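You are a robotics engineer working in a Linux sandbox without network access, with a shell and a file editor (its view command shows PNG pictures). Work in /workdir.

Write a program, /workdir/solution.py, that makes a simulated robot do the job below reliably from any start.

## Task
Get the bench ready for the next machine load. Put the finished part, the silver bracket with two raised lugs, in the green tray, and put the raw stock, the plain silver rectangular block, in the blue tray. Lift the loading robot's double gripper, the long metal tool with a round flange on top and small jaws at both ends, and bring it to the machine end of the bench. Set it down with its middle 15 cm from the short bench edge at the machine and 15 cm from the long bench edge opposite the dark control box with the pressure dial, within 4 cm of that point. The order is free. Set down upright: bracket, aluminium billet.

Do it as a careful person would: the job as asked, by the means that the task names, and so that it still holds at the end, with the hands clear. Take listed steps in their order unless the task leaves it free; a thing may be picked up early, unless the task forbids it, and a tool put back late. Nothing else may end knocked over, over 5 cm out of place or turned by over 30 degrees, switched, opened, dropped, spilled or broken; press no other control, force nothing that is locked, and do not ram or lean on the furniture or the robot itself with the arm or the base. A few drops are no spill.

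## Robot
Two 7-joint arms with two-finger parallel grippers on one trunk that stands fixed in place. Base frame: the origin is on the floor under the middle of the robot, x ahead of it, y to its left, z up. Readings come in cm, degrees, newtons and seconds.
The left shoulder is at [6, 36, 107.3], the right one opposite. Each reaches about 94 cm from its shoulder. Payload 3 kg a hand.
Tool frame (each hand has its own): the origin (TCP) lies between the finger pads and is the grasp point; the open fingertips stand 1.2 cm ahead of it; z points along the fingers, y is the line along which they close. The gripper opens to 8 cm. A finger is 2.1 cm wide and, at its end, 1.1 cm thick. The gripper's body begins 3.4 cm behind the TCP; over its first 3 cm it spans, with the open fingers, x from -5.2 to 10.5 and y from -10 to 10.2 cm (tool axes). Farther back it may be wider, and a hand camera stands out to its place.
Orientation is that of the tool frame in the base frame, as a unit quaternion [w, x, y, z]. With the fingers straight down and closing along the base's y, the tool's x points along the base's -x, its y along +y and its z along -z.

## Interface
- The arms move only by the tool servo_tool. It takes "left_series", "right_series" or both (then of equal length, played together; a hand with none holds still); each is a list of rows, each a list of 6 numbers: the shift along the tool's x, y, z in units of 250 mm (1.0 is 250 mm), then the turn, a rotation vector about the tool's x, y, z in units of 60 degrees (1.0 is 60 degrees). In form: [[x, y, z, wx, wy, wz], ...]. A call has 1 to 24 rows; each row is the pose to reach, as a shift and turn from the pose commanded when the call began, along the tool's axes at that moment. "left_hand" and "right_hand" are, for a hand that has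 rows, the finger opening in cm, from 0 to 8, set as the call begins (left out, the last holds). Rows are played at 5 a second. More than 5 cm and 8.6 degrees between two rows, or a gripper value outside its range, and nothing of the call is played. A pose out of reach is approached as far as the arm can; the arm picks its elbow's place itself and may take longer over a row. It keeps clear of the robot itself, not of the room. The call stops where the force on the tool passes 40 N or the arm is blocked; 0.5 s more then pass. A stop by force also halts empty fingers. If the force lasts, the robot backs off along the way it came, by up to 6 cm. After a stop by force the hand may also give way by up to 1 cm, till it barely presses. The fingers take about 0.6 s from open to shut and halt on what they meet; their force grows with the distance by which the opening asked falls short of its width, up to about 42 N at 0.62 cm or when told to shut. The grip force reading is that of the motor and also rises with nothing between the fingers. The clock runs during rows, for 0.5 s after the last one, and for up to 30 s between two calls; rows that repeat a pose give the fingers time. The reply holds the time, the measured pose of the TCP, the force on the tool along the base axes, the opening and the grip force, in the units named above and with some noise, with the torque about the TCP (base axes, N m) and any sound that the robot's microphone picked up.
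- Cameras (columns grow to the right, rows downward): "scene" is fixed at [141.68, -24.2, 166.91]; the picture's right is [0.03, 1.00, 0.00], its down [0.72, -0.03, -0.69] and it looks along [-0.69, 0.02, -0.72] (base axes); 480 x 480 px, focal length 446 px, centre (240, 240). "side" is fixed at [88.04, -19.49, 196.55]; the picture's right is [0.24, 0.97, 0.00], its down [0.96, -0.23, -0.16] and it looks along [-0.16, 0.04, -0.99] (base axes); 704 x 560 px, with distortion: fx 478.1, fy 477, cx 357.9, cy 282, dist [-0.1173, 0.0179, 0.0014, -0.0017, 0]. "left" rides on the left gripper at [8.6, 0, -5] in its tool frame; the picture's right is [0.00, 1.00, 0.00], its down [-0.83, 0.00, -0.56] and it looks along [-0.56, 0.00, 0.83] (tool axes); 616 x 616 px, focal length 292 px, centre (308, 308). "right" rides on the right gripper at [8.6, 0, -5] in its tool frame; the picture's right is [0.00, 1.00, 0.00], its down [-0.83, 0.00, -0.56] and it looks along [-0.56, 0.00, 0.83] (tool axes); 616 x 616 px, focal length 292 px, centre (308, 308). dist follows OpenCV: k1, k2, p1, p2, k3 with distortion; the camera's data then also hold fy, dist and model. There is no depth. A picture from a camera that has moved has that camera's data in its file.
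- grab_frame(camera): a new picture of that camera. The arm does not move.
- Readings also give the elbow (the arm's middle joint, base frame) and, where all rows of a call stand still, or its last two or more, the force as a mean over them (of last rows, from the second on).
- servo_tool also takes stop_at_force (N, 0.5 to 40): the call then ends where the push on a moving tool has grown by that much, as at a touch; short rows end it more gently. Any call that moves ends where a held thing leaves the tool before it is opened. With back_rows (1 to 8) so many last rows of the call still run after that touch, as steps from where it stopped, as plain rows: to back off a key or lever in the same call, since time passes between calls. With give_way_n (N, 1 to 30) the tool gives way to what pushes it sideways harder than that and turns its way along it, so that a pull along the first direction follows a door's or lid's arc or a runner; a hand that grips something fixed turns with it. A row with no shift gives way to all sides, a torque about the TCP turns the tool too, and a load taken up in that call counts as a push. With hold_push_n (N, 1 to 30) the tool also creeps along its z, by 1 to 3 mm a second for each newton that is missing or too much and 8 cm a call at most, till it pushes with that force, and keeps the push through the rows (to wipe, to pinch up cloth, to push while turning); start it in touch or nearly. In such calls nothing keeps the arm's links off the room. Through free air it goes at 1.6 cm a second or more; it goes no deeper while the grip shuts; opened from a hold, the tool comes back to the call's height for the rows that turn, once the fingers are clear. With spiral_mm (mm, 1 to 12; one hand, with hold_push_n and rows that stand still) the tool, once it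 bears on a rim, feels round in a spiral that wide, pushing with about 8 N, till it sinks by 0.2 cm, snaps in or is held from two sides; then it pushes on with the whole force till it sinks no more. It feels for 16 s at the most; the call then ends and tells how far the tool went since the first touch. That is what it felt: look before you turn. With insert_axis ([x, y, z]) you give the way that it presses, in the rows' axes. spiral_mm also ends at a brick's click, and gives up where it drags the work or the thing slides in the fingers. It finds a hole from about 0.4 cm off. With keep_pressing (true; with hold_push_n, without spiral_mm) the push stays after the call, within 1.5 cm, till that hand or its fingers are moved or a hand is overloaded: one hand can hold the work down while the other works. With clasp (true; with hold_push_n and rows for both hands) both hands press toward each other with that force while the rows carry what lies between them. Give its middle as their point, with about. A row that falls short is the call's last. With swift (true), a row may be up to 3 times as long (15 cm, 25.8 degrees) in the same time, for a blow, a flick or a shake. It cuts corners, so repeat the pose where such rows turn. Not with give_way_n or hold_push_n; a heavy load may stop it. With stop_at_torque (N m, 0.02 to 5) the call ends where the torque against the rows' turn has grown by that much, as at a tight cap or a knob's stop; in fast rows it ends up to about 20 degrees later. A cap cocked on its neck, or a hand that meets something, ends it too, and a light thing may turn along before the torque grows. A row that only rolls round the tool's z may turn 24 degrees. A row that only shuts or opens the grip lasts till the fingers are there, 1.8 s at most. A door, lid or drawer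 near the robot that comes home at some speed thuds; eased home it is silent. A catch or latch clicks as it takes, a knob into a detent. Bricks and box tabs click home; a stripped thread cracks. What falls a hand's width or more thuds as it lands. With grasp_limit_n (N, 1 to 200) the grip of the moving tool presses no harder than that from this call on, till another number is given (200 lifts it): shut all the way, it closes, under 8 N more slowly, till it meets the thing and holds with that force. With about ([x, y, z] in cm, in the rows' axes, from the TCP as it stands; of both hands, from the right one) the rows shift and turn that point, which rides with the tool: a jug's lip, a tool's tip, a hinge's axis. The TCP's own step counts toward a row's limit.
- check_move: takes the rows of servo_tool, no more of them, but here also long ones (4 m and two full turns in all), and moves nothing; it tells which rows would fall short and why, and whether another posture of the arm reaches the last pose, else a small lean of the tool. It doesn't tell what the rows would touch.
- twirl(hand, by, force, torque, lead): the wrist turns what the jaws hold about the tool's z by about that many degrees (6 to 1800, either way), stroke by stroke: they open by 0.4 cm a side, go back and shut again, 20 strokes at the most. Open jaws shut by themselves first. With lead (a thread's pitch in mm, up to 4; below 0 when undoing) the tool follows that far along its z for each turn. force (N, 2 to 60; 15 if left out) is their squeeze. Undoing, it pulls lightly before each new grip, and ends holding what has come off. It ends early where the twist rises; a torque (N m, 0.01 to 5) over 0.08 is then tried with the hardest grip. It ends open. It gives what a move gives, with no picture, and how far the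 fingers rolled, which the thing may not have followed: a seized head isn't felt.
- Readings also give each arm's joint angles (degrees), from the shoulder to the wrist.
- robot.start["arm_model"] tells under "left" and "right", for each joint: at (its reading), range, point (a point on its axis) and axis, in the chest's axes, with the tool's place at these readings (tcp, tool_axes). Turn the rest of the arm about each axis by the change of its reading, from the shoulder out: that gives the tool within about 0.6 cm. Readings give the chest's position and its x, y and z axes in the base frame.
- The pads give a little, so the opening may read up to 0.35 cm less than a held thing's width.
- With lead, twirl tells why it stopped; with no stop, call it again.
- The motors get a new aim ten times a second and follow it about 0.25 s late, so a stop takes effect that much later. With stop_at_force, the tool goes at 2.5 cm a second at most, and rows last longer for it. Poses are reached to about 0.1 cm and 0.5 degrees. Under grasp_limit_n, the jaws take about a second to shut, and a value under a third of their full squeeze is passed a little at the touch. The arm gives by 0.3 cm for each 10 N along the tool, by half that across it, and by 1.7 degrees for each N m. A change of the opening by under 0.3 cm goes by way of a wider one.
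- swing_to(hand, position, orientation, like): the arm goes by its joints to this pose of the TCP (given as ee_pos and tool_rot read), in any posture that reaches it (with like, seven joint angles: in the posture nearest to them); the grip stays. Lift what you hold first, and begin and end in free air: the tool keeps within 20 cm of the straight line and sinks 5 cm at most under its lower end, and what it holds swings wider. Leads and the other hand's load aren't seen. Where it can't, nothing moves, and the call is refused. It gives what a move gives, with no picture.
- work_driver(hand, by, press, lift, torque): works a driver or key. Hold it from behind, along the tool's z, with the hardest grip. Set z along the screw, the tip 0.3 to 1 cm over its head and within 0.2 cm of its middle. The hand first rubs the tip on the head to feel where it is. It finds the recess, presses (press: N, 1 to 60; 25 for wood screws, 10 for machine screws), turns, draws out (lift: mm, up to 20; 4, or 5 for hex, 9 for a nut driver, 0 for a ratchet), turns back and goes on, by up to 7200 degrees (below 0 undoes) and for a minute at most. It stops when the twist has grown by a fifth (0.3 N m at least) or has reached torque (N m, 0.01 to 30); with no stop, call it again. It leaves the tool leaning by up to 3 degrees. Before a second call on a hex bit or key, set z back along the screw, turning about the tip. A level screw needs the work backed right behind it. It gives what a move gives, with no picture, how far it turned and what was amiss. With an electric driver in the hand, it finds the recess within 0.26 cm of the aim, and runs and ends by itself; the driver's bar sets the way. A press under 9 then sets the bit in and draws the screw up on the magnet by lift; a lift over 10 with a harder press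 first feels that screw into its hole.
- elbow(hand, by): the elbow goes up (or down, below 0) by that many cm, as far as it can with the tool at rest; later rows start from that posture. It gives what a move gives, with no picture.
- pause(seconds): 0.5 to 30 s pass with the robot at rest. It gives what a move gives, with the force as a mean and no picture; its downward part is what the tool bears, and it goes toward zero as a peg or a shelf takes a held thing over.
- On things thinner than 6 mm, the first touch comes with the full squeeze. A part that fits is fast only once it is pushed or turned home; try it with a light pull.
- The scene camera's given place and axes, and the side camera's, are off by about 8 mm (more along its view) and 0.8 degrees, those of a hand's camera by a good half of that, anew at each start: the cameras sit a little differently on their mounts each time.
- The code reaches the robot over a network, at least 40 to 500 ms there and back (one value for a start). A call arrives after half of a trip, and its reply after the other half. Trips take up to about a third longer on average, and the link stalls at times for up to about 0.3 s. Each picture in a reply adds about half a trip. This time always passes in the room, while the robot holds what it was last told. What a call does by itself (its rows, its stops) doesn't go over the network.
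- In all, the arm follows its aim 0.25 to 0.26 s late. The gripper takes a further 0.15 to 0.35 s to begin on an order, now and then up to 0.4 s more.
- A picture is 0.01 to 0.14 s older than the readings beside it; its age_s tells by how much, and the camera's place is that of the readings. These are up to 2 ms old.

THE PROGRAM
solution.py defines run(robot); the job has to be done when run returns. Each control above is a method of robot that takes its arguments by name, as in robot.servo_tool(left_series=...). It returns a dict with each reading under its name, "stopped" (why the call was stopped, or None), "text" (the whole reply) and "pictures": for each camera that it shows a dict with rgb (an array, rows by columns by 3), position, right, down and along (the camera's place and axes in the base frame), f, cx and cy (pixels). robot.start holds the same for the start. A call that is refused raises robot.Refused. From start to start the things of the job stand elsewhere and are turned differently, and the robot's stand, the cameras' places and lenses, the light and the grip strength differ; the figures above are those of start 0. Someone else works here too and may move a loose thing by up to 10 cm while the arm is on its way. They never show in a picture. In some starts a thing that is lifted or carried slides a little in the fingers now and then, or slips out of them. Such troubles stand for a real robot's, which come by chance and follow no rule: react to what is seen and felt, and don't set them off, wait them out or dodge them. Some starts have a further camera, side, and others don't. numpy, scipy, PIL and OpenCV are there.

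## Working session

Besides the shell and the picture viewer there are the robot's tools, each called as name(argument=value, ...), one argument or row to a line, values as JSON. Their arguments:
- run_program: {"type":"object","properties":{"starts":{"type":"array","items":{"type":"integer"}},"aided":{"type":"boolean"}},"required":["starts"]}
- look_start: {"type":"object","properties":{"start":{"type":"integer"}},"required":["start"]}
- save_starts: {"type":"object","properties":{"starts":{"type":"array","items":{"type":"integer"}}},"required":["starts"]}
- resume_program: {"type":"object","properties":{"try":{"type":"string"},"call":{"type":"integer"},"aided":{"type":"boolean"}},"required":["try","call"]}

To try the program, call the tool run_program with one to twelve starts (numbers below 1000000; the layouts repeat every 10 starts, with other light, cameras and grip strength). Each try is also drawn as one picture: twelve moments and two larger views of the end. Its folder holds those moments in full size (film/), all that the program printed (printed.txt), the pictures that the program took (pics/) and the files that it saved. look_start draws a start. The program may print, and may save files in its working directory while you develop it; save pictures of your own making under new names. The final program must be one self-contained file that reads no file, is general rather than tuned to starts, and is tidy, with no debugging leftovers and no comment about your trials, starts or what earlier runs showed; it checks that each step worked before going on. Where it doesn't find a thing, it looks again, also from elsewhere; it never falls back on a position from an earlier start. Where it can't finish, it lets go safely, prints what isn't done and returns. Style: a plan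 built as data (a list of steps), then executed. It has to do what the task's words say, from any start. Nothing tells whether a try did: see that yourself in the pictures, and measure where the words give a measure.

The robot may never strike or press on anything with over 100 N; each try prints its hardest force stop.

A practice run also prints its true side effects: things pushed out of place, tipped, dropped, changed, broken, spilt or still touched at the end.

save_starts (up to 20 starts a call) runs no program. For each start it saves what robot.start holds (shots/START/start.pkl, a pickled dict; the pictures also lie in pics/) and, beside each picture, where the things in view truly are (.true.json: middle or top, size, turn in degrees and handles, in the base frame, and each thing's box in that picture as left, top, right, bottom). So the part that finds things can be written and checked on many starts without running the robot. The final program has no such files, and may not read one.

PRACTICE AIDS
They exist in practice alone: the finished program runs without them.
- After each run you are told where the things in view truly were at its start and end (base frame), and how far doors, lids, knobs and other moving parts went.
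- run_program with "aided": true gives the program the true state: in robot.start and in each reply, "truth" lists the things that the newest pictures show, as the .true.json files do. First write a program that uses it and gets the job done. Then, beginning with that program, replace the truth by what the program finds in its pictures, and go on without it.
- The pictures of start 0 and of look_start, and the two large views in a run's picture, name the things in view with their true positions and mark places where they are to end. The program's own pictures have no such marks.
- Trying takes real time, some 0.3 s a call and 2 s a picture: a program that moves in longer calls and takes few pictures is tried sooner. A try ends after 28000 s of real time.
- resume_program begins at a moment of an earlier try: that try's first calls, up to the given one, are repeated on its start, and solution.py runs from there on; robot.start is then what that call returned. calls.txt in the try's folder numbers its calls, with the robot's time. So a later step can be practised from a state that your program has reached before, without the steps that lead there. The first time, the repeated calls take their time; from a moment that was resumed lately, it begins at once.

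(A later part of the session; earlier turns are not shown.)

```bash
cd /workdir; ls runs/012_start33 | head -20; cut -c1-200 runs/012_start33/debug.txt | head -230
```

```text
arm.txt
calls.txt
debug.txt
film
film.png
log.pkl
pics
printed.txt
solution.py
  [24] recognise 9v 72t 24s double gripper (73.8,-24.5) yaw 95 st 0 sc 0.57 err 1.49 0.5 [(0, 0.21), (0, 0.2), (0, 0.2)]
  [24] recognise 9v 110t 13s billet (75.7,-3.7) yaw 164 st 0 sc 0.66 err 0.12 0.3 [(0, 0.26), (0, 0.23), (0, 0.26)]
  [24] recognise 9v 110t 18s bracket (57.9,6.4) yaw 136 st 0 sc 0.65 err 0.12 0.6 [(0, 0.23), (0, 0.2), (0, 0.29)]
  [24] survey 73s floor 85.05 green tray (90.1,-17.0) yaw -0 st 0 sc 0.97 err 0.12 -0.0; blue tray (92.8,-45.7) yaw 13 st 0 sc 0.94 err 0.16 0.3; bench corner (53.1,-75.8) yaw -0 st 0 sc 0.38; double 
done: look over the bench
    [26] check: right hand would fall short: row 12, 13 (row 12: the arm is stretched; short by 8.4 cm and 209.0 degrees; another posture of the arm reaches the last 
  [27] choose 2s right w 0.8 open 3.8 pick [ 58.    6.3  87.6 135.7  30. ] put [ 89.2 -17.1  88.  165.7  30. ] cost 3.0 InTray
  [30] still? bracket (57.8,6.4) yaw 136 st 0 sc 0.65 err 0.03 0.8
      truth clamped bracket [63.0, 8.0, 86.8] yaw 47.0 tilt 0
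  [32] still? bracket (58.1,6.1) yaw 136 st 0 sc 0.01 err 5.23 -1.2
bracket: it is not where it was; looking again
  [39] recognise 2v 10t 5s bracket (63.0,8.0) yaw 137 st 0 sc 0.79 err 0.04 0.1 [(1, 0.3), (1, 0.29), (1, 0.25)]
  [40] choose 2s right w 0.8 open 3.8 pick [ 63.1   8.   87.6 137.1  22. ] put [ 89.2 -20.   88.  182.1  22. ] cost 2.4 InTray
  [42] still? bracket (63.0,8.0) yaw 137 st 0 sc 0.62 err 0.02 0.1
  [44] still? bracket (63.0,8.1) yaw 137 st 0 sc 0.62 err 0.06 -0.0
    [47] t=123.7 right [63.04, 7.95, 87.59] gap 0.71 F [0.0, -0.1, -0.4] 
    [52] t=134.7 right [68.79, 0.7, 94.64] gap 0.02 F [0.1, 0.6, -0.9] 
    [53] t=136.4 right [68.8, 0.7, 94.65] gap 0.02 F [-0.8, 0.6, -0.4] 
bracket: tipped on purpose at 0.8/3; looking again
      truth clamped bracket [66.3, -5.2, 86.0] yaw -120.0 tilt 100
  [57] recognise 2v 13t 12s bracket (66.3,-5.1) yaw 150 st 1 sc 0.60 err 0.07 -0.3 [(0, 0.29)]
  [60] choose 6s left w 3.1 open 6.1 pick [ 66.2  -5.4  86.6 -30.3   0. ] put [ 63.   -6.1  86.6 -30.3   0. ] cost 34.8 OnFreeBench
  [62] still? bracket (66.4,-5.2) yaw 150 st 1 sc 0.57 err 0.12 0.5
  [64] still? bracket (66.4,-5.2) yaw 150 st 1 sc 0.58 err 0.10 0.4
    [67] t=185.8 left [66.23, -5.49, 86.62] gap 3.0 F [-0.5, 0.1, 2.2] 
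    [68] t=188.3 left [66.2, -5.46, 91.95] gap 0.02 F [0.8, -0.1, 0.1] stopped in row 7 (left hand): the held thing left the tool
bracket: stopped in row 7 (left hand): the held thing left the tool; the commanded pose is now the measured one; looking again
      truth clamped bracket [66.4, -4.8, 86.0] yaw -116.0 tilt 100
  [74] recognise 2v 20t 9s bracket (66.4,-4.7) yaw 154 st 1 sc 0.58 err 0.09 0.1 [(0, 0.38), (1, 0.32), (1, 0.24)]
  [77] choose 3s right w 3.1 open 6.1 pick [ 66.3  -5.   86.6 -25.9   0. ] put [ 63.1  -6.1  86.6 -25.9   0. ] cost 34.8 OnFreeBench
  [79] still? bracket (66.5,-4.7) yaw 154 st 1 sc 0.56 err 0.12 0.2
  [81] still? bracket (66.5,-4.7) yaw 154 st 1 sc 0.63 err 0.13 0.1
    [84] t=231.9 right [66.41, -5.01, 86.64] gap 2.96 F [-0.3, -0.1, 0.7] 
    [88] t=242.6 right [63.07, -6.09, 86.69] gap 2.94 F [-0.2, 0.7, 0.4] stopped in row 15 (right hand): touch
      truth clamped bracket [63.1, -5.6, 86.0] yaw -116.0 tilt 100
  [94] recognise 1v 5t 2s bracket (63.2,-5.6) yaw 154 st 1 sc 0.48 err 0.12 0.4 [(0, 0.22), (0, 0.17), (1, 0.15)]
  [97] choose 5s left w 5.8 open 8 pick [  63.6   -4.7   86.9 -115.6  -25. ] put [  62.9   -6.3   88.2 -115.6   54. ] cost 17.3 OnFreeBench
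  [99] still? bracket (63.3,-5.5) yaw 154 st 1 sc 0.51 err 0.22 -0.2
  [101] still? bracket (63.3,-5.5) yaw 154 st 1 sc 0.54 err 0.17 -0.3
    [104] t=281.9 left [63.64, -4.8, 86.96] gap 5.7 F [0.3, -0.1, -0.7] 
    [109] t=299.7 left [62.95, -6.36, 88.42] gap 5.7 F [0.3, -0.7, 0.7] stopped in row 14 (left hand): touch
      truth clamped bracket [63.1, -6.1, 86.8] yaw 65.0 tilt 0
  [115] recognise 1v 4t 2s bracket (63.2,-6.1) yaw 155 st 0 sc 0.70 err 0.15 -0.1 [(1, 0.31), (0, 0.2), (1, 0.21)]
  [118] choose 3s right w 0.8 open 3.8 pick [ 63.3  -6.1  87.6 -25.1 -25. ] put [ 89.2 -16.1  88.  -10.1 -25. ] cost 2.7 InTray
  [120] still? bracket (63.2,-6.1) yaw 155 st 0 sc 0.65 err 0.13 0.0
  [122] still? bracket (63.2,-6.1) yaw 155 st 0 sc 0.70 err 0.15 -0.2
    [125] t=338.1 right [63.27, -6.12, 87.57] gap 0.72 F [-0.3, 0.9, 0.2] 
    [126] t=340.6 right [63.36, -6.11, 93.0] gap 0.0 F [0.2, 0.1, -0.8] stopped in row 7 (right hand): the held thing left the tool
bracket: stopped in row 7 (right hand): the held thing left the tool; the commanded pose is now the measured one; looking again
  [133] recognise 2v 17t 12s bracket (63.4,-5.9) yaw 143 st 0 sc 0.74 err 0.18 0.2 [(1, 0.32), (0, 0.19), (1, 0.16)]
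  [134] choose 4s right w 0.8 open 3.8 pick [ 63.4  -6.   87.6 143.2  22. ] put [ 89.2 -21.1  88.  173.2  22. ] cost 2.7 InTray
  [137] still? bracket (63.2,-5.9) yaw 143 st 0 sc 0.63 err 0.06 -0.1
  [139] still? bracket (63.2,-5.9) yaw 143 st 0 sc 0.61 err 0.02 0.1
    [142] t=388.9 right [63.33, -5.98, 87.52] gap 0.72 F [-0.7, -0.2, 0.2] 
      truth clamped bracket [89.0, -21.1, 92.1] yaw 83.0 tilt 0
    [147] t=407.3 right [89.15, -21.01, 87.95] gap 0.71 F [0.4, -0.6, 0.8] stopped in row 15 (right hand): touch
      truth clamped bracket [89.0, -21.0, 87.2] yaw 83.0 tilt 0
  [153] recognise 1v 6t 3s bracket (89.0,-21.0) yaw -6 st 0 sc 0.65 err 0.05 0.6 [(0, 0.27), (1, 0.25), (1, 0.3)]
done: bring the bracket to its place
  [154] choose 1s right w 2.2 open 5.2 pick [ 75.8  -3.7  87.9 164.4  30. ] put [ 92.  -45.9  88.3 164.4  30. ] cost 1.9 InTray
  [156] still? billet (75.6,-3.7) yaw 164 st 0 sc 0.70 err 0.02 0.1
  [158] still? billet (75.6,-3.7) yaw 165 st 0 sc 0.52 err 0.01 0.8
    [161] t=437.2 right [75.75, -3.69, 87.91] gap 2.17 F [0.5, 0.8, -0.1] 
    [166] t=450.4 right [91.05, -46.4, 95.03] gap 0.03 F [-0.2, 0.1, 0.4] 
    [167] t=452.1 right [91.05, -46.41, 95.02] gap 0.03 F [-1.0, -0.1, 0.8] 
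billet: tipped on purpose at 4.0/4; looking again
      truth aluminium billet [95.5, -46.6, 86.5] yaw -176.0 tilt 90
      truth tray [93.2, -45.7, 85.4] yaw 13.0 tilt None
  [172] tray update blue tray (93.3,-45.7) yaw 13 st 0 sc 0.90 err 0.09 0.4
  [172] recognise 2v 20t 9s billet (95.5,-46.7) yaw 4 st 1 sc 0.69 err 0.05 0.0 [(1, 0.4), (0, 0.37), (0, 0.32)]
  [173] choose 0s right w 4.0 open 7.0 pick [ 95.6 -46.6  87.4 184.   42. ] put [ 72.1 -48.   87.  184.   42. ] cost 40.3 OnFreeBench
  [175] still? billet (95.5,-46.7) yaw 4 st 1 sc 0.75 err 0.06 0.5
  [177] still? billet (95.5,-46.6) yaw 5 st 1 sc 0.75 err 0.05 0.6
    [180] t=485.2 right [95.69, -46.57, 87.37] gap 3.96 F [0.0, 0.4, 0.9] 
    [184] t=497.6 right [72.19, -47.97, 87.48] gap 3.95 F [-0.4, 0.2, -0.2] stopped in row 12 (right hand): touch
      truth aluminium billet [72.0, -48.0, 86.1] yaw -176.0 tilt 90
  [190] recognise 1v 2t 1s billet (72.0,-48.0) yaw 4 st 1 sc 0.78 err 0.03 0.3 [(2, 0.37), (1, 0.35), (2, 0.36)]
  [191] choose 3s right w 5.0 open 8.0 pick [ 72.1 -48.7  86.9  94.3 -25. ] put [ 72.  -47.4  88.1  94.3  54. ] cost 8.7 OnFreeBench
  [193] still? billet (72.1,-48.0) yaw 4 st 1 sc 0.61 err 0.08 0.0
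  [195] still? billet (72.0,-47.9) yaw 4 st 1 sc 0.61 err 0.09 0.3
    [198] t=529.8 right [72.09, -48.66, 86.92] gap 4.95 F [0.8, 0.4, 0.8] 
    [200] t=535.5 right [72.0, -48.23, 93.6] gap 0.01 F [0.5, -0.3, -0.7] stopped in row 14 (right hand): the held thing left the tool
billet: stopped in row 14 (right hand): the held thing left the tool; the commanded pose is now the measured one; looking again
      truth aluminium billet [72.7, -59.9, 86.1] yaw -174.0 tilt 90
  [206] recognise 2v 9t 5s billet (72.8,-59.9) yaw 6 st 1 sc 0.74 err 0.10 0.2 [(1, 0.37), (0, 0.29), (1, 0.27)]
  [207] choose 2s right w 4.0 open 7.0 pick [ 72.8 -59.9  86.6   6.2   0. ] put [ 69.  -60.   86.6   6.2   0. ] cost 34.2 OnFreeBench
  [209] still? billet (72.9,-59.9) yaw 6 st 1 sc 0.76 err 0.16 0.4
  [211] still? billet (72.8,-59.9) yaw 6 st 1 sc 0.76 err 0.14 0.4
    [214] t=567.9 right [72.82, -59.9, 86.59] gap 3.94 F [0.0, 0.0, 0.1] 
    [216] t=572.6 right [69.0, -60.03, 91.6] gap 0.0 F [0.8, -0.3, 0.0] stopped in row 6 (right hand): the held thing left the tool
billet: stopped in row 6 (right hand): the held thing left the tool; the commanded pose is now the measured one; looking again
      truth aluminium billet [69.8, -61.2, 86.1] yaw 173.0 tilt 90
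  [222] recognise 2v 12t 6s billet (69.9,-61.1) yaw 173 st 1 sc 0.75 err 0.14 0.1 [(1, 0.33), (2, 0.34), (2, 0.26)]
  [223] choose 2s right w 4.0 open 7.0 pick [ 69.9 -61.1  86.6  -6.9   0. ] put [ 69.  -60.   86.6  -6.9   0. ] cost 33.9 OnFreeBench
  [225] still? billet (69.9,-61.1) yaw 353 st 1 sc 0.77 err 0.16 -0.1
  [227] still? billet (69.9,-61.2) yaw 353 st 1 sc 0.77 err 0.14 -0.0
    [230] t=606.4 right [69.85, -61.14, 86.56] gap 3.96 F [0.1, -0.2, 0.0] 
    [234] t=616.6 right [68.99, -60.01, 86.55] gap 3.96 F [0.8, -0.7, -0.1] stopped in row 16 (right hand): touch
      truth aluminium billet [69.0, -60.0, 86.1] yaw 173.0 tilt 90
  [239] recognise 1v 2t 1s billet (69.1,-60.0) yaw 174 st 1 sc 0.76 err 0.10 0.5 [(1, 0.39), (2, 0.32), (0, 0.26)]
  [240] choose 2s right w 4.0 open 7.0 pick [ 69.1 -60.   86.6  -6.5   0. ] put [ 69.  -60.   86.6  -6.5   0. ] cost 33.6 OnFreeBench
  [242] still? billet (69.1,-60.0) yaw 354 st 1 sc 0.74 err 0.08 0.5
  [244] still? billet (69.1,-60.0) yaw 353 st 1 sc 0.77 err 0.11 0.3
    [247] t=642.3 right [69.1, -59.96, 86.58] gap 3.94 F [0.1, 0.0, -0.4] 
    [249] t=645.3 right [69.05, -59.97, 91.53] gap 0.0 F [-0.3, 0.5, 0.1] stopped in row 1 (right hand): the held thing left the tool
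billet: stopped in row 1 (right hand): the held thing left the tool; the commanded pose is now the measured one; looking again
      truth aluminium billet [66.7, -60.3, 86.1] yaw 161.0 tilt 90
  [254] recognise 2v 11t 6s billet (66.8,-60.3) yaw 161 st 1 sc 0.77 err 0.09 0.1 [(1, 0.29), (2, 0.27), (1, 0.22)]
  [255] choose 3s right w 4.0 open 7.0 pick [ 66.8 -60.3  86.6 -18.9   0. ] put [ 66.  -60.   86.6 -18.9   0. ] cost 33.8 OnFreeBench
  [257] still? billet (66.8,-60.3) yaw 341 st 1 sc 0.76 err 0.12 0.2
  [259] still? billet (66.8,-60.3) yaw 341 st 1 sc 0.75 err 0.13 0.1
    [262] t=678.6 right [66.77, -60.31, 86.57] gap 3.99 F [-0.5, 0.2, 0.0] 
    [266] t=688.6 right [66.04, -60.02, 86.6] gap 3.99 F [-0.4, 0.1, 0.5] stopped in row 15 (right hand): touch
      truth aluminium billet [66.0, -60.0, 86.1] yaw 161.0 tilt 90
  [271] recognise 1v 3t 1s billet (66.1,-60.0) yaw 161 st 1 sc 0.73 err 0.10 0.4 [(2, 0.35), (1, 0.25), (0, 0.23)]
  [272] choose 2s right w 4.0 open 7.0 pick [ 66.1 -60.   86.6 -18.6   0. ] put [ 66.  -60.   86.6 -18.6   0. ] cost 33.6 OnFreeBench
  [274] still? billet (66.1,-60.0) yaw 342 st 1 sc 0.73 err 0.12 0.6
  [276] still? billet (66.1,-59.9) yaw 341 st 1 sc 0.77 err 0.12 0.2
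    [279] t=714.1 right [66.1, -59.97, 86.6] gap 3.92 F [0.0, 0.8, 0.2] 
    [283] t=724.1 right [66.09, -59.95, 86.6] gap 3.92 F [-0.7, 0.1, -0.4] stopped in row 16 (right hand): touch
  [288] recognise 1v 3t 2s billet (66.1,-59.9) yaw 161 st 1 sc 0.75 err 0.13 0.5 [(2, 0.35), (1, 0.31), (0, 0.27)]
  [289] choose 3s right w 4.0 open 7.0 pick [ 66.1 -59.9  86.6 -18.5   0. ] put [ 66.  -60.   86.6 -18.5   0. ] cost 33.6 OnFreeBench
  [291] still? billet (66.1,-59.9) yaw 341 st 1 sc 0.73 err 0.11 0.4
  [293] still? billet (66.1,-59.8) yaw 341 st 1 sc 0.80 err 0.12 0.5
    [296] t=751.6 right [66.1, -59.8, 86.64] gap 3.95 F [0.0, -0.4, -0.1] 
    [300] t=761.6 right [66.04, -60.02, 86.63] gap 3.95 F [-0.3, -0.5, -0.6] stopped in row 15 (right hand): touch
  [305] recognise 1v 3t 2s billet (66.1,-60.0) yaw 161 st 1 sc 0.76 err 0.18 0.5 [(1, 0.35), (2, 0.35), (0, 0.26)]
  [306] choose 3s right w 4.0 open 7.0 pick [ 66.1 -60.   86.6 -18.5   0. ] put [ 66.  -60.   86.6 -18.5   0. ] cost 33.6 OnFreeBench
  [308] still? billet (66.1,-59.9) yaw 341 st 1 sc 0.75 err 0.19 0.4
  [310] still? billet (66.1,-59.9) yaw 341 st 1 sc 0.78 err 0.20 0.2
    [313] t=789.1 right [66.04, -59.94, 86.64] gap 3.93 F [-0.3, -0.8, -0.1] 
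    [314] t=791.8 right [66.1, -59.97, 91.67] gap 0.01 F [0.5, -0.3, -0.1] stopped in row 7 (right hand): the held thing left the tool
billet: stopped in row 7 (right hand): the held thing left the tool; the commanded pose is now the measured one; looking again
      truth aluminium billet [66.8, -61.4, 86.1] yaw 167.0 tilt 90
  [319] recognise 2v 15t 7s billet (66.9,-61.4) yaw 167 st 1 sc 0.73 err 0.10 0.3 [(1, 0.3), (2, 0.34), (0, 0.24)]
  [320] choose 2s right w 4.0 open 7.0 pick [ 66.9 -61.4  86.6 -12.7   0. ] put [ 66.  -60.   86.6 -12.7   0. ] cost 33.9 OnFreeBench
  [322] still? billet (66.9,-61.4) yaw 348 st 1 sc 0.72 err 0.13 0.7
  [324] still? billet (66.9,-61.4) yaw 347 st 1 sc 0.77 err 0.13 0.4
    [327] t=823.9 right [66.86, -61.35, 86.68] gap 3.94 F [0.1, 0.0, -0.1] 
    [331] t=834.1 right [66.08, -59.98, 86.7] gap 3.94 F [0.3, 0.0, 0.3] stopped in row 15 (right hand): touch
      truth aluminium billet [66.0, -60.0, 86.1] yaw 167.0 tilt 90
  [336] recognise 1v 3t 1s billet (66.1,-59.9) yaw 168 st 1 sc 0.76 err 0.15 0.7 [(2, 0.33), (1, 0.28), (0, 0.25)]
  [337] choose 2s right w 4.0 open 7.0 pick [ 66.1 -59.9  86.6 -12.3   0. ] put [ 66.  -60.   86.6 -12.3   0. ] cost 33.6 OnFreeBench
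  [339] still? billet (66.2,-59.9) yaw 348 st 1 sc 0.75 err 0.16 0.5
  [341] still? billet (66.2,-59.9) yaw 348 st 1 sc 0.77 err 0.18 0.7
    [344] t=860.6 right [66.19, -59.89, 86.51] gap 3.94 F [0.0, -0.7, 0.6] 
    [348] t=870.2 right [66.01, -60.01, 86.51] gap 3.94 F [0.6, 0.1, 0.5] stopped in row 14 (right hand): touch
  [353] recognise 1v 3t 1s billet (66.0,-59.9) yaw 167 st 1 sc 0.75 err 0.11 0.5 [(1, 0.4), (2, 0.31), (0, 0.25)]
NOT DONE: bring the billet to its place
  [358] recognise 2v 27t 15s bracket (89.1,-21.0) yaw 173 st 0 sc 0.66 err 0.15 -0.1 [(1, 0.26), (1, 0.25), (1, 0.25)]
done: see the bracket at its place
  [362] recognise 2v 10t 5s billet (65.9,-59.9) yaw 167 st 1 sc 0.71 err 0.07 0.5 [(1, 0.35), (0, 0.23), (2, 0.23)]
  [363] choose 3s right w 4.0 open 7.0 pick [ 65.9 -59.9  86.6 -12.5   0. ] put [ 66.  -60.   86.6 -12.5   0. ] cost 34.0 OnFreeBench
  [365] still? billet (65.9,-59.9) yaw 347 st 1 sc 0.74 err 0.08 0.4
  [367] still? billet (66.0,-59.9) yaw 347 st 1 sc 0.76 err 0.10 0.4
    [370] t=945.0 right [66.03, -59.9, 86.64] gap 3.93 F [-0.1, 0.8, -0.8] 
    [374] t=954.9 right [65.98, -59.99, 86.64] gap 3.93 F [0.1, -0.1, 0.2] stopped in row 15 (right hand): touch
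  [380] recognise 1v 3t 1s billet (65.9,-59.9) yaw 168 st 1 sc 0.75 err 0.16 0.7 [(2, 0.29), (1, 0.23), (2, 0.24)]
  [381] choose 1s right w 4.0 open 7.0 pick [ 65.9 -59.9  86.6 -12.3   0. ] put [ 66.  -60.   86.6 -12.3   0. ] cost 33.6 OnFreeBench
  [383] still? billet (65.9,-59.9) yaw 348 st 1 sc 0.68 err 0.14 0.5
  [385] still? billet (66.0,-59.9) yaw 348 st 1 sc 0.77 err 0.18 0.6
    [388] t=980.9 right [65.88, -59.9, 86.45] gap 3.94 F [0.6, -0.7, -0.1] 
    [392] t=990.5 right [66.01, -59.98, 86.48] gap 3.94 F [-1.2, -0.7, 0.0] stopped in row 15 (right hand): touch
  [397] recognise 1v 4t 2s billet (66.1,-59.9) yaw 168 st 1 sc 0.75 err 0.18 0.5 [(2, 0.34), (1, 0.28), (2, 0.27)]
  [398] choose 2s right w 4.0 open 7.0 pick [ 66.1 -59.9  86.6 -12.5   0. ] put [ 66.  -60.   86.6 -12.5   0. ] cost 33.6 OnFreeBench
  [400] still? billet (66.1,-60.0) yaw 347 st 1 sc 0.75 err 0.16 0.4
  [402] still? billet (66.1,-60.0) yaw 347 st 1 sc 0.75 err 0.19 0.4
    [405] t=1015.9 right [66.09, -59.93, 86.59] gap 3.95 F [0.2, 0.5, 0.5] 
    [406] t=1018.3 right [66.08, -59.94, 91.62] gap 0.01 F [0.0, -1.1, 0.5] stopped in row 7 (right hand): the held thing left the tool
billet: stopped in row 7 (right hand): the held thing left the tool; the commanded pose is now the measured one; looking again
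  [411] recognise 2v 11t 6s billet (66.0,-59.9) yaw 167 st 1 sc 0.77 err 0.15 0.2 [(1, 0.32), (2, 0.22), (1, 0.22)]
  [412] choose 2s right w 4.0 open 7.0 pick [ 66.  -59.9  86.6 -12.8   0. ] put [ 66.  -60.   86.6 -12.8   0. ] cost 33.8 OnFreeBench
  [414] still? billet (66.0,-59.9) yaw 347 st 1 sc 0.75 err 0.15 0.1
  [416] still? billet (66.1,-59.9) yaw 347 st 1 sc 0.77 err 0.17 0.0
    [419] t=1049.4 right [66.04, -59.88, 86.49] gap 3.94 F [-0.5, 0.1, 0.6] 
    [423] t=1059.1 right [65.99, -59.97, 86.5] gap 3.94 F [-0.2, -0.2, 0.6] stopped in row 15 (right hand): touch
  [428] recognise 1v 3t 2s billet (66.1,-59.9) yaw 168 st 1 sc 0.75 err 0.16 0.6 [(1, 0.39), (2, 0.31), (0, 0.25)]
  [429] choose 2s right w 4.0 open 7.0 pick [ 66.1 -59.9  86.6 -12.4   0. ] put [ 66.  -60.   86.6 -12.4   0. ] cost 33.6 OnFreeBench
  [431] still? billet (66.1,-59.9) yaw 348 st 1 sc 0.74 err 0.16 0.5
  [433] still? billet (66.1,-59.9) yaw 347 st 1 sc 0.74 err 0.20 0.4
    [436] t=1086.0 right [66.07, -59.96, 86.59] gap 3.96 F [0.3, 0.2, -0.1] 
    [440] t=1095.6 right [66.0, -59.95, 86.62] gap 3.96 F [0.2, -0.9, 0.7] stopped in row 14 (right hand): touch
  [445] recognise 1v 3t 1s billet (66.0,-59.9) yaw 168 st 1 sc 0.75 err 0.09 0.2 [(2, 0.33), (0, 0.26), (1, 0.23)]
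  [446] choose 1s right w 4.0 open 7.0 pick [ 66.  -59.9  86.6 -11.8   0. ] put [ 66.  -60.   86.6 -11.8   0. ] cost 33.6 OnFreeBench
  [448] still? billet (66.0,-59.9) yaw 348 st 1 sc 0.77 err 0.08 0.3
  [450] still? billet (66.0,-59.9) yaw 348 st 1 sc 0.78 err 0.11 0.2
    [453] t=1119.4 right [66.0, -59.88, 86.61] gap 3.96 F [0.2, 0.5, -0.2] 
    [457] t=1129.4 right [66.02, -60.04, 86.61] gap 3.96 F [0.3, -0.4, 0.5] stopped in row 16 (right hand): touch
  [462] recognise 1v 3t 1s billet (66.0,-60.0) yaw 168 st 1 sc 0.74 err 0.09 -0.2 [(1, 0.35), (2, 0.3), (0, 0.27)]
  [463] choose 1s right w 4.0 open 7.0 pick [ 66.  -60.   86.6 -12.2   0. ] put [ 66.  -60.   86.6 -12.2   0. ] cost 33.6 OnFreeBench
  [465] still? billet (66.0,-60.0) yaw 348 st 1 sc 0.73 err 0.12 -0.3
  [467] still? billet (66.0,-60.0) yaw 348 st 1 sc 0.78 err 0.15 -0.3
    [470] t=1153.6 right [66.03, -59.95, 86.6] gap 3.94 F [0.1, 0.2, 0.8] 
    [474] t=1163.5 right [66.01, -60.02, 86.62] gap 3.94 F [-0.7, -0.1, 0.2] stopped in row 15 (right hand): touch
  [479] recognise 1v 3t 1s billet (66.0,-59.9) yaw 168 st 1 sc 0.75 err 0.13 -0.2 [(1, 0.39), (2, 0.26), (0, 0.25)]
  [480] choose 1s right w 4.0 open 7.0 pick [ 66.  -59.9  86.6 -12.2   0. ] put [ 66.  -60.   86.6 -12.2   0. ] cost 33.6 OnFreeBench
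  [482] still? billet (66.0,-60.0) yaw 348 st 1 sc 0.76 err 0.11 -0.1
  [484] still? billet (66.0,-60.0) yaw 348 st 1 sc 0.78 err 0.13 -0.2
    [487] t=1188.8 right [66.05, -59.9, 86.7] gap 3.97 F [0.4, -0.9, 0.8] 
    [491] t=1198.4 right [66.02, -60.0, 86.69] gap 3.97 F [0.9, 0.3, -1.5] stopped in row 15 (right hand): touch
  [496] recognise 1v 3t 2s billet (66.0,-60.0) yaw 168 st 1 sc 0.74 err 0.14 -0.1 [(1, 0.37), (2, 0.27), (0, 0.26)]
  [497] choose 2s right w 4.0 open 7.0 pick [ 66.  -60.   86.6 -12.1   0. ] put [ 66.  -60.   86.6 -12.1   0. ] cost 33.6 OnFreeBench
  [499] still? billet (66.0,-60.0) yaw 348 st 1 sc 0.74 err 0.15 -0.3
  [501] still? billet (66.1,-60.0) yaw 348 st 1 sc 0.77 err 0.18 -0.4
    [504] t=1225.6 right [66.13, -59.98, 86.58] gap 3.94 F [0.4, -0.6, 0.3] 
    [508] t=1235.6 right [66.05, -60.02, 86.6] gap 3.94 F [-0.3, -0.5, -0.2] stopped in row 16 (right hand): touch
  [513] recognise 1v 3t 2s billet (66.0,-60.0) yaw 168 st 1 sc 0.77 err 0.11 0.4 [(2, 0.32), (1, 0.25), (0, 0.25)]
  [514] choose 3s right w 4.0 open 7.0 pick [ 66.  -60.   86.6 -11.6   0. ] put [ 66.  -60.   86.6 -11.6   0. ] cost 33.6 OnFreeBench
  [516] still? billet (66.0,-59.9) yaw 349 st 1 sc 0.64 err 0.10 0.6
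  [518] still? billet (66.0,-59.9) yaw 348 st 1 sc 0.76 err 0.15 0.3
    [521] t=1263.1 right [65.99, -59.9, 86.54] gap 3.94 F [0.5, -0.4, 1.0] 
    [525] t=1273.0 right [66.03, -60.03, 86.54] gap 3.94 F [-0.3, -0.7, -0.2] stopped in row 15 (right hand): touch
  [530] recognise 1v 3t 2s billet (66.1,-60.0) yaw 168 st 1 sc 0.76 err 0.12 0.2 [(1, 0.3), (2, 0.29), (0, 0.24)]
  [531] choose 3s right w 4.0 open 7.0 pick [ 66.1 -60.   86.6 -11.8   0. ] put [ 66.  -60.   86.6 -11.8   0. ] cost 33.6 OnFreeBench
  [533] still? billet (66.1,-60.0) yaw 348 st 1 sc 0.73 err 0.09 0.1
  [535] still? billet (66.1,-60.0) yaw 348 st 1 sc 0.77 err 0.10 0.3
    [538] t=1300.4 right [66.13, -59.93, 86.68] gap 3.93 F [-1.0, 0.7, 0.0] 
    [542] t=1310.3 right [66.01, -60.08, 86.68] gap 3.93 F [0.8, 0.2, 0.6] stopped in row 15 (right hand): touch
  [547] recognise 1v 3t 2s billet (66.0,-60.0) yaw 168 st 1 sc 0.74 err 0.08 0.4 [(2, 0.32), (1, 0.25), (0, 0.25)]
  [548] choose 3s right w 4.0 open 7.0 pick [ 66.  -60.   86.6 -11.6   0. ] put [ 66.  -60.   86.6 -11.6   0. ] cost 33.6 OnFreeBench
  [550] still? billet (66.0,-60.0) yaw 348 st 1 sc 0.71 err 0.09 0.4
  [552] still? billet (66.0,-60.0) yaw 348 st 1 sc 0.77 err 0.08 0.5
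    [555] t=1338.1 right [65.96, -60.03, 86.53] gap 3.96 F [-0.1, 0.2, 0.6] 
    [559] t=1348.0 right [66.04, -59.95, 86.57] gap 3.96 F [0.4, -0.5, 0.3] stopped in row 15 (right hand): touch
  [564] recognise 1v 3t 2s billet (66.1,-59.9) yaw 168 st 1 sc 0.76 err 0.16 0.3 [(1, 0.41), (2, 0.33), (0, 0.26)]
NOT DONE: see the billet at its place
done: take the hands clear
elbow y min -50.19
```

```bash
cd /workdir; cut -c1-220 runs/012_start34/debug.txt | head -60; cat dev/ed.py; cat dev/tools.py | head -60
```

```text
  [25] recognise 9v 67t 22s double gripper (58.9,-18.5) yaw 74 st 0 sc 0.41 err 1.44 -1.2 [(0, 0.18), (0, 0.14), (0, 0.14)]
  [25] recognise 9v 120t 14s billet (68.4,-23.0) yaw 163 st 0 sc 0.63 err 0.12 0.1 [(0, 0.27), (0, 0.19), (0, 0.17)]
  [25] recognise 9v 120t 20s bracket (62.7,4.3) yaw 98 st 0 sc 0.60 err 0.14 0.5 [(0, 0.25), (0, 0.17), (0, 0.2)]
  [25] survey 75s floor 85.01 green tray (86.3,-26.3) yaw 77 st 0 sc 0.95 err 0.10 -0.4; blue tray (87.1,-54.3) yaw 91 st 0 sc 0.90 err 0.09 0.4; bench corner (47.9,-75.5) yaw -0 st 0 sc 0.41; double gripper (58.8,-18.5)
done: look over the bench
  [27] choose 2s right w 0.8 open 3.8 pick [62.7  4.3 87.2 98.6  0. ] put [ 83.1 -26.6  87.6  98.6   0. ] cost 0.9 InTray
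  [29] still? bracket (62.7,4.4) yaw 98 st 0 sc 0.65 err 0.16 -0.1
  [31] still? bracket (62.7,4.4) yaw 98 st 0 sc 0.66 err 0.17 -0.1
    [34] t=97.8 right [62.72, 4.36, 87.2] gap 0.71 F [-0.6, 0.1, 0.7] 
    [39] t=110.3 right [82.56, -26.76, 94.0] gap 0.0 F [-0.5, -0.6, 0.2] 
    [40] t=112.0 right [82.56, -26.76, 94.0] gap 0.0 F [1.4, -0.5, -0.4] 
bracket: tipped on purpose at 3.0/3; looking again
      truth clamped bracket [80.2, -27.3, 86.4] yaw -170.0 tilt 100
  [46] recognise 2v 20t 11s bracket (80.1,-27.1) yaw 280 st 1 sc 0.61 err 0.23 -0.2 [(1, 0.35), (1, 0.31), (1, 0.28)]
  [46] choose 0s None
bracket: no way to move it was found
NOT DONE: bring the bracket to its place
  [47] choose 1s right w 2.2 open 5.2 pick [ 68.4 -23.   87.7 163.   12. ] put [ 85.2 -54.4  88.1 163.   12. ] cost 1.5 InTray
  [49] still? billet (68.3,-23.0) yaw 163 st 0 sc 0.65 err 0.11 0.3
      truth aluminium billet [65.2, -30.5, 87.0] yaw -14.0 tilt 0
  [51] still? billet (68.1,-22.8) yaw 164 st 0 sc 0.05 err 8.22 -2.3
billet: it is not where it was; looking again
  [57] recognise 2v 21t 13s billet (65.1,-30.4) yaw 166 st 0 sc 0.73 err 0.11 -0.2 [(2, 0.41), (0, 0.28), (0, 0.22)]
  [58] choose 1s right w 2.2 open 5.2 pick [ 65.2 -30.4  87.7 165.8  12. ] put [ 85.2 -54.4  88.1 165.8  12. ] cost 1.2 InTray
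  [60] still? billet (65.1,-30.4) yaw 166 st 0 sc 0.71 err 0.13 0.1
  [62] still? billet (65.1,-30.4) yaw 166 st 0 sc 0.64 err 0.12 -0.1
    [65] t=183.7 right [65.11, -30.42, 87.77] gap 2.17 F [-0.6, -0.6, 0.4] 
    [70] t=194.6 right [74.74, -42.88, 94.71] gap 0.0 F [0.2, 0.1, -0.4] 
    [71] t=196.3 right [74.7, -42.9, 94.59] gap 0.0 F [-0.4, -0.2, 0.6] 
billet: tipped on purpose at 1.5/3; looking again
      truth aluminium billet [68.0, -38.6, 86.1] yaw -17.0 tilt 90
  [75] recognise 2v 16t 5s billet (67.9,-38.5) yaw 163 st 1 sc 0.74 err 0.11 0.2 [(1, 0.29), (2, 0.29), (2, 0.23)]
  [76] choose 1s right w 5.0 open 8.0 pick [ 67.7 -39.2  86.9  73.2 -25. ] put [ 66.2 -41.4  88.   73.2  54. ] cost 8.8 OnFreeBench
  [78] still? billet (68.0,-38.5) yaw 343 st 1 sc 0.69 err 0.13 0.3
  [80] still? billet (68.0,-38.5) yaw 343 st 1 sc 0.70 err 0.14 0.4
    [83] t=225.3 right [67.62, -39.22, 86.92] gap 4.97 F [0.8, 1.2, -0.6] 
    [88] t=242.9 right [66.16, -41.41, 88.3] gap 4.97 F [-0.3, -0.2, -0.5] stopped in row 14 (right hand): touch
      truth aluminium billet [66.1, -41.6, 87.0] yaw -17.0 tilt 0
  [94] recognise 1v 5t 3s billet (66.1,-41.4) yaw 164 st 0 sc 0.64 err 0.16 1.0 [(2, 0.4), (1, 0.26), (2, 0.23)]
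  [95] choose 1s right w 2.2 open 5.2 pick [ 66.1 -41.5  87.7 -16.  -12. ] put [ 85.2 -54.4  88.1 -16.  -12. ] cost 1.4 InTray
  [97] still? billet (66.1,-41.5) yaw 163 st 0 sc 0.74 err 0.09 0.2
  [99] still? billet (66.1,-41.5) yaw 163 st 0 sc 0.78 err 0.10 0.3
    [102] t=274.3 right [66.19, -41.57, 87.68] gap 2.14 F [-0.4, -0.4, 0.7] 
      truth aluminium billet [85.1, -54.3, 92.0] yaw -16.0 tilt 1
    [107] t=290.7 right [85.2, -54.38, 88.39] gap 2.14 F [0.4, -0.8, 0.2] stopped in row 12 (right hand): touch
      truth aluminium billet [85.1, -54.3, 87.4] yaw -16.0 tilt 0
  [112] recognise 1v 6t 3s billet (85.1,-54.2) yaw 164 st 0 sc 0.75 err 0.10 -0.1 [(2, 0.54), (0, 0.32), (2, 0.28)]
done: bring the billet to its place
  [116] recognise 2v 19t 15s bracket (80.1,-27.1) yaw 280 st 1 sc 0.58 err 0.19 -0.2 [(1, 0.38), (1, 0.38), (0, 0.35)]
  [116] choose 0s None
bracket: no way to move it was found
NOT DONE: see the bracket at its place
  [120] recognise 2v 16t 8s billet (85.1,-54.2) yaw 164 st 0 sc 0.77 err 0.09 0.3 [(2, 0.43), (1, 0.36), (0, 0.28)]
done: see the billet at its place
done: take the hands clear
elbow y min -43.3
def sub(f,a,b):
    import glob
    f=glob.glob(f'/workdir/dev/{f}*.py')[0]
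    s=open(f).read(); assert s.count(a)==1,(f,s.count(a),a); open(f,'w').write(s.replace(a,b))
def between(f,a,b,new):
    import glob
    f=glob.glob(f'/workdir/dev/{f}*.py')[0]
    s=open(f).read(); assert s.count(a)==1,(f,s.count(a),a); i=s.index(a); j=s.index(b,i); open(f,'w').write(s[:i]+new+s[j:])
import pickle,glob,sys,os
sys.path.insert(0,'/workdir/dev')
exec(''.join(open(f).read() for f in sorted(glob.glob('/workdir/dev/p[1-3]_*.py'))))
CAM_AXES=np.array([[0,1,0],[-.8266,0,-.5628],[-.5628,0,.8266]]).T
def mkview(p,mount,gap=8):
    A=np.array([p['right'],p['down'],p['along']]).T; R=A@CAM_AXES.T; t=np.array(p['position'])-R@[8.65,0,-5.05]
    S=hand_solids(gap); S=S[:1]+S[3:]
    return View(p,mount,[corners(s)@R.T+t for s in S])
def load(f):
    L=pickle.load(open(f,'rb')); M={'left':np.zeros(6),'right':np.zeros(6)}
    Vs=[]
    for t,c,r in L:
        if c in M:
            v=mkview(r['pictures'][c],M[c],r.get('gap') or 8); v.tag=t; v.cam=c; Vs.append(v); T=r.get('all')
    return L,M,Vs,T
def truepose(T,n):
    if n=='billet': t=T['aluminium billet']; return Pose(BILLET,*t['centre'][:2],t['yaw'],85.)
    if n=='bracket': t=T['clamped bracket']; return Pose(BRACKET,*t['centre'][:2],t['yaw']+90,85.)
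    if n=='dg':
        t=T['double gripper']; c=np.array(t['centre'])+turn(2,t['yaw'])@[0,1.5,0]; return Pose(DOUBLE_GRIPPER,c[0],c[1],t['yaw'],85.)
    if n=='green': t=T['out tray']; return Pose(GREEN_TRAY,*t['top'][:2],t['yaw'],85.)
    if n=='blue': t=T['tray']; return Pose(BLUE_TRAY,*t['top'][:2],t['yaw'],85.)
def draw(v,poses,size=None,out=450,edges=False):
    c=v.project(poses[0].to_base(poses[0].shape.hull)); mid=(c.min(0)+c.max(0))/2; h=size or np.ptp(c,axis=0).max()*.65
    s=out/2/h; A=np.array([[s,0,out/2-s*mid[0]],[0,s,out/2-s*mid[1]]])
    im=cv2.warpAffine(v.rgb[:,:,::-1].copy(),A,(out,out),flags=cv2.INTER_CUBIC)
    if edges:
        for u in v.edgels[0]@A[:,:2].T+A[:,2]: cv2.circle(im,tuple(np.round(u).astype(int)),1,(255,120,0),-1)
    for p in poses:
        pts,n=v.edges_of(p)
        for u in v.project(p.to_base(pts))@A[:,:2].T+A[:,2]: cv2.circle(im,tuple(np.round(u).astype(int)),2,(0,0,255),-1)
    return im
def sheet(ims,cols,name='/workdir/v.png'):
    while len(ims)%cols: ims.append(ims[0]*0)
    cv2.imwrite(name,np.vstack([np.hstack(ims[i:i+cols]) for i in range(0,len(ims),cols)]))
```

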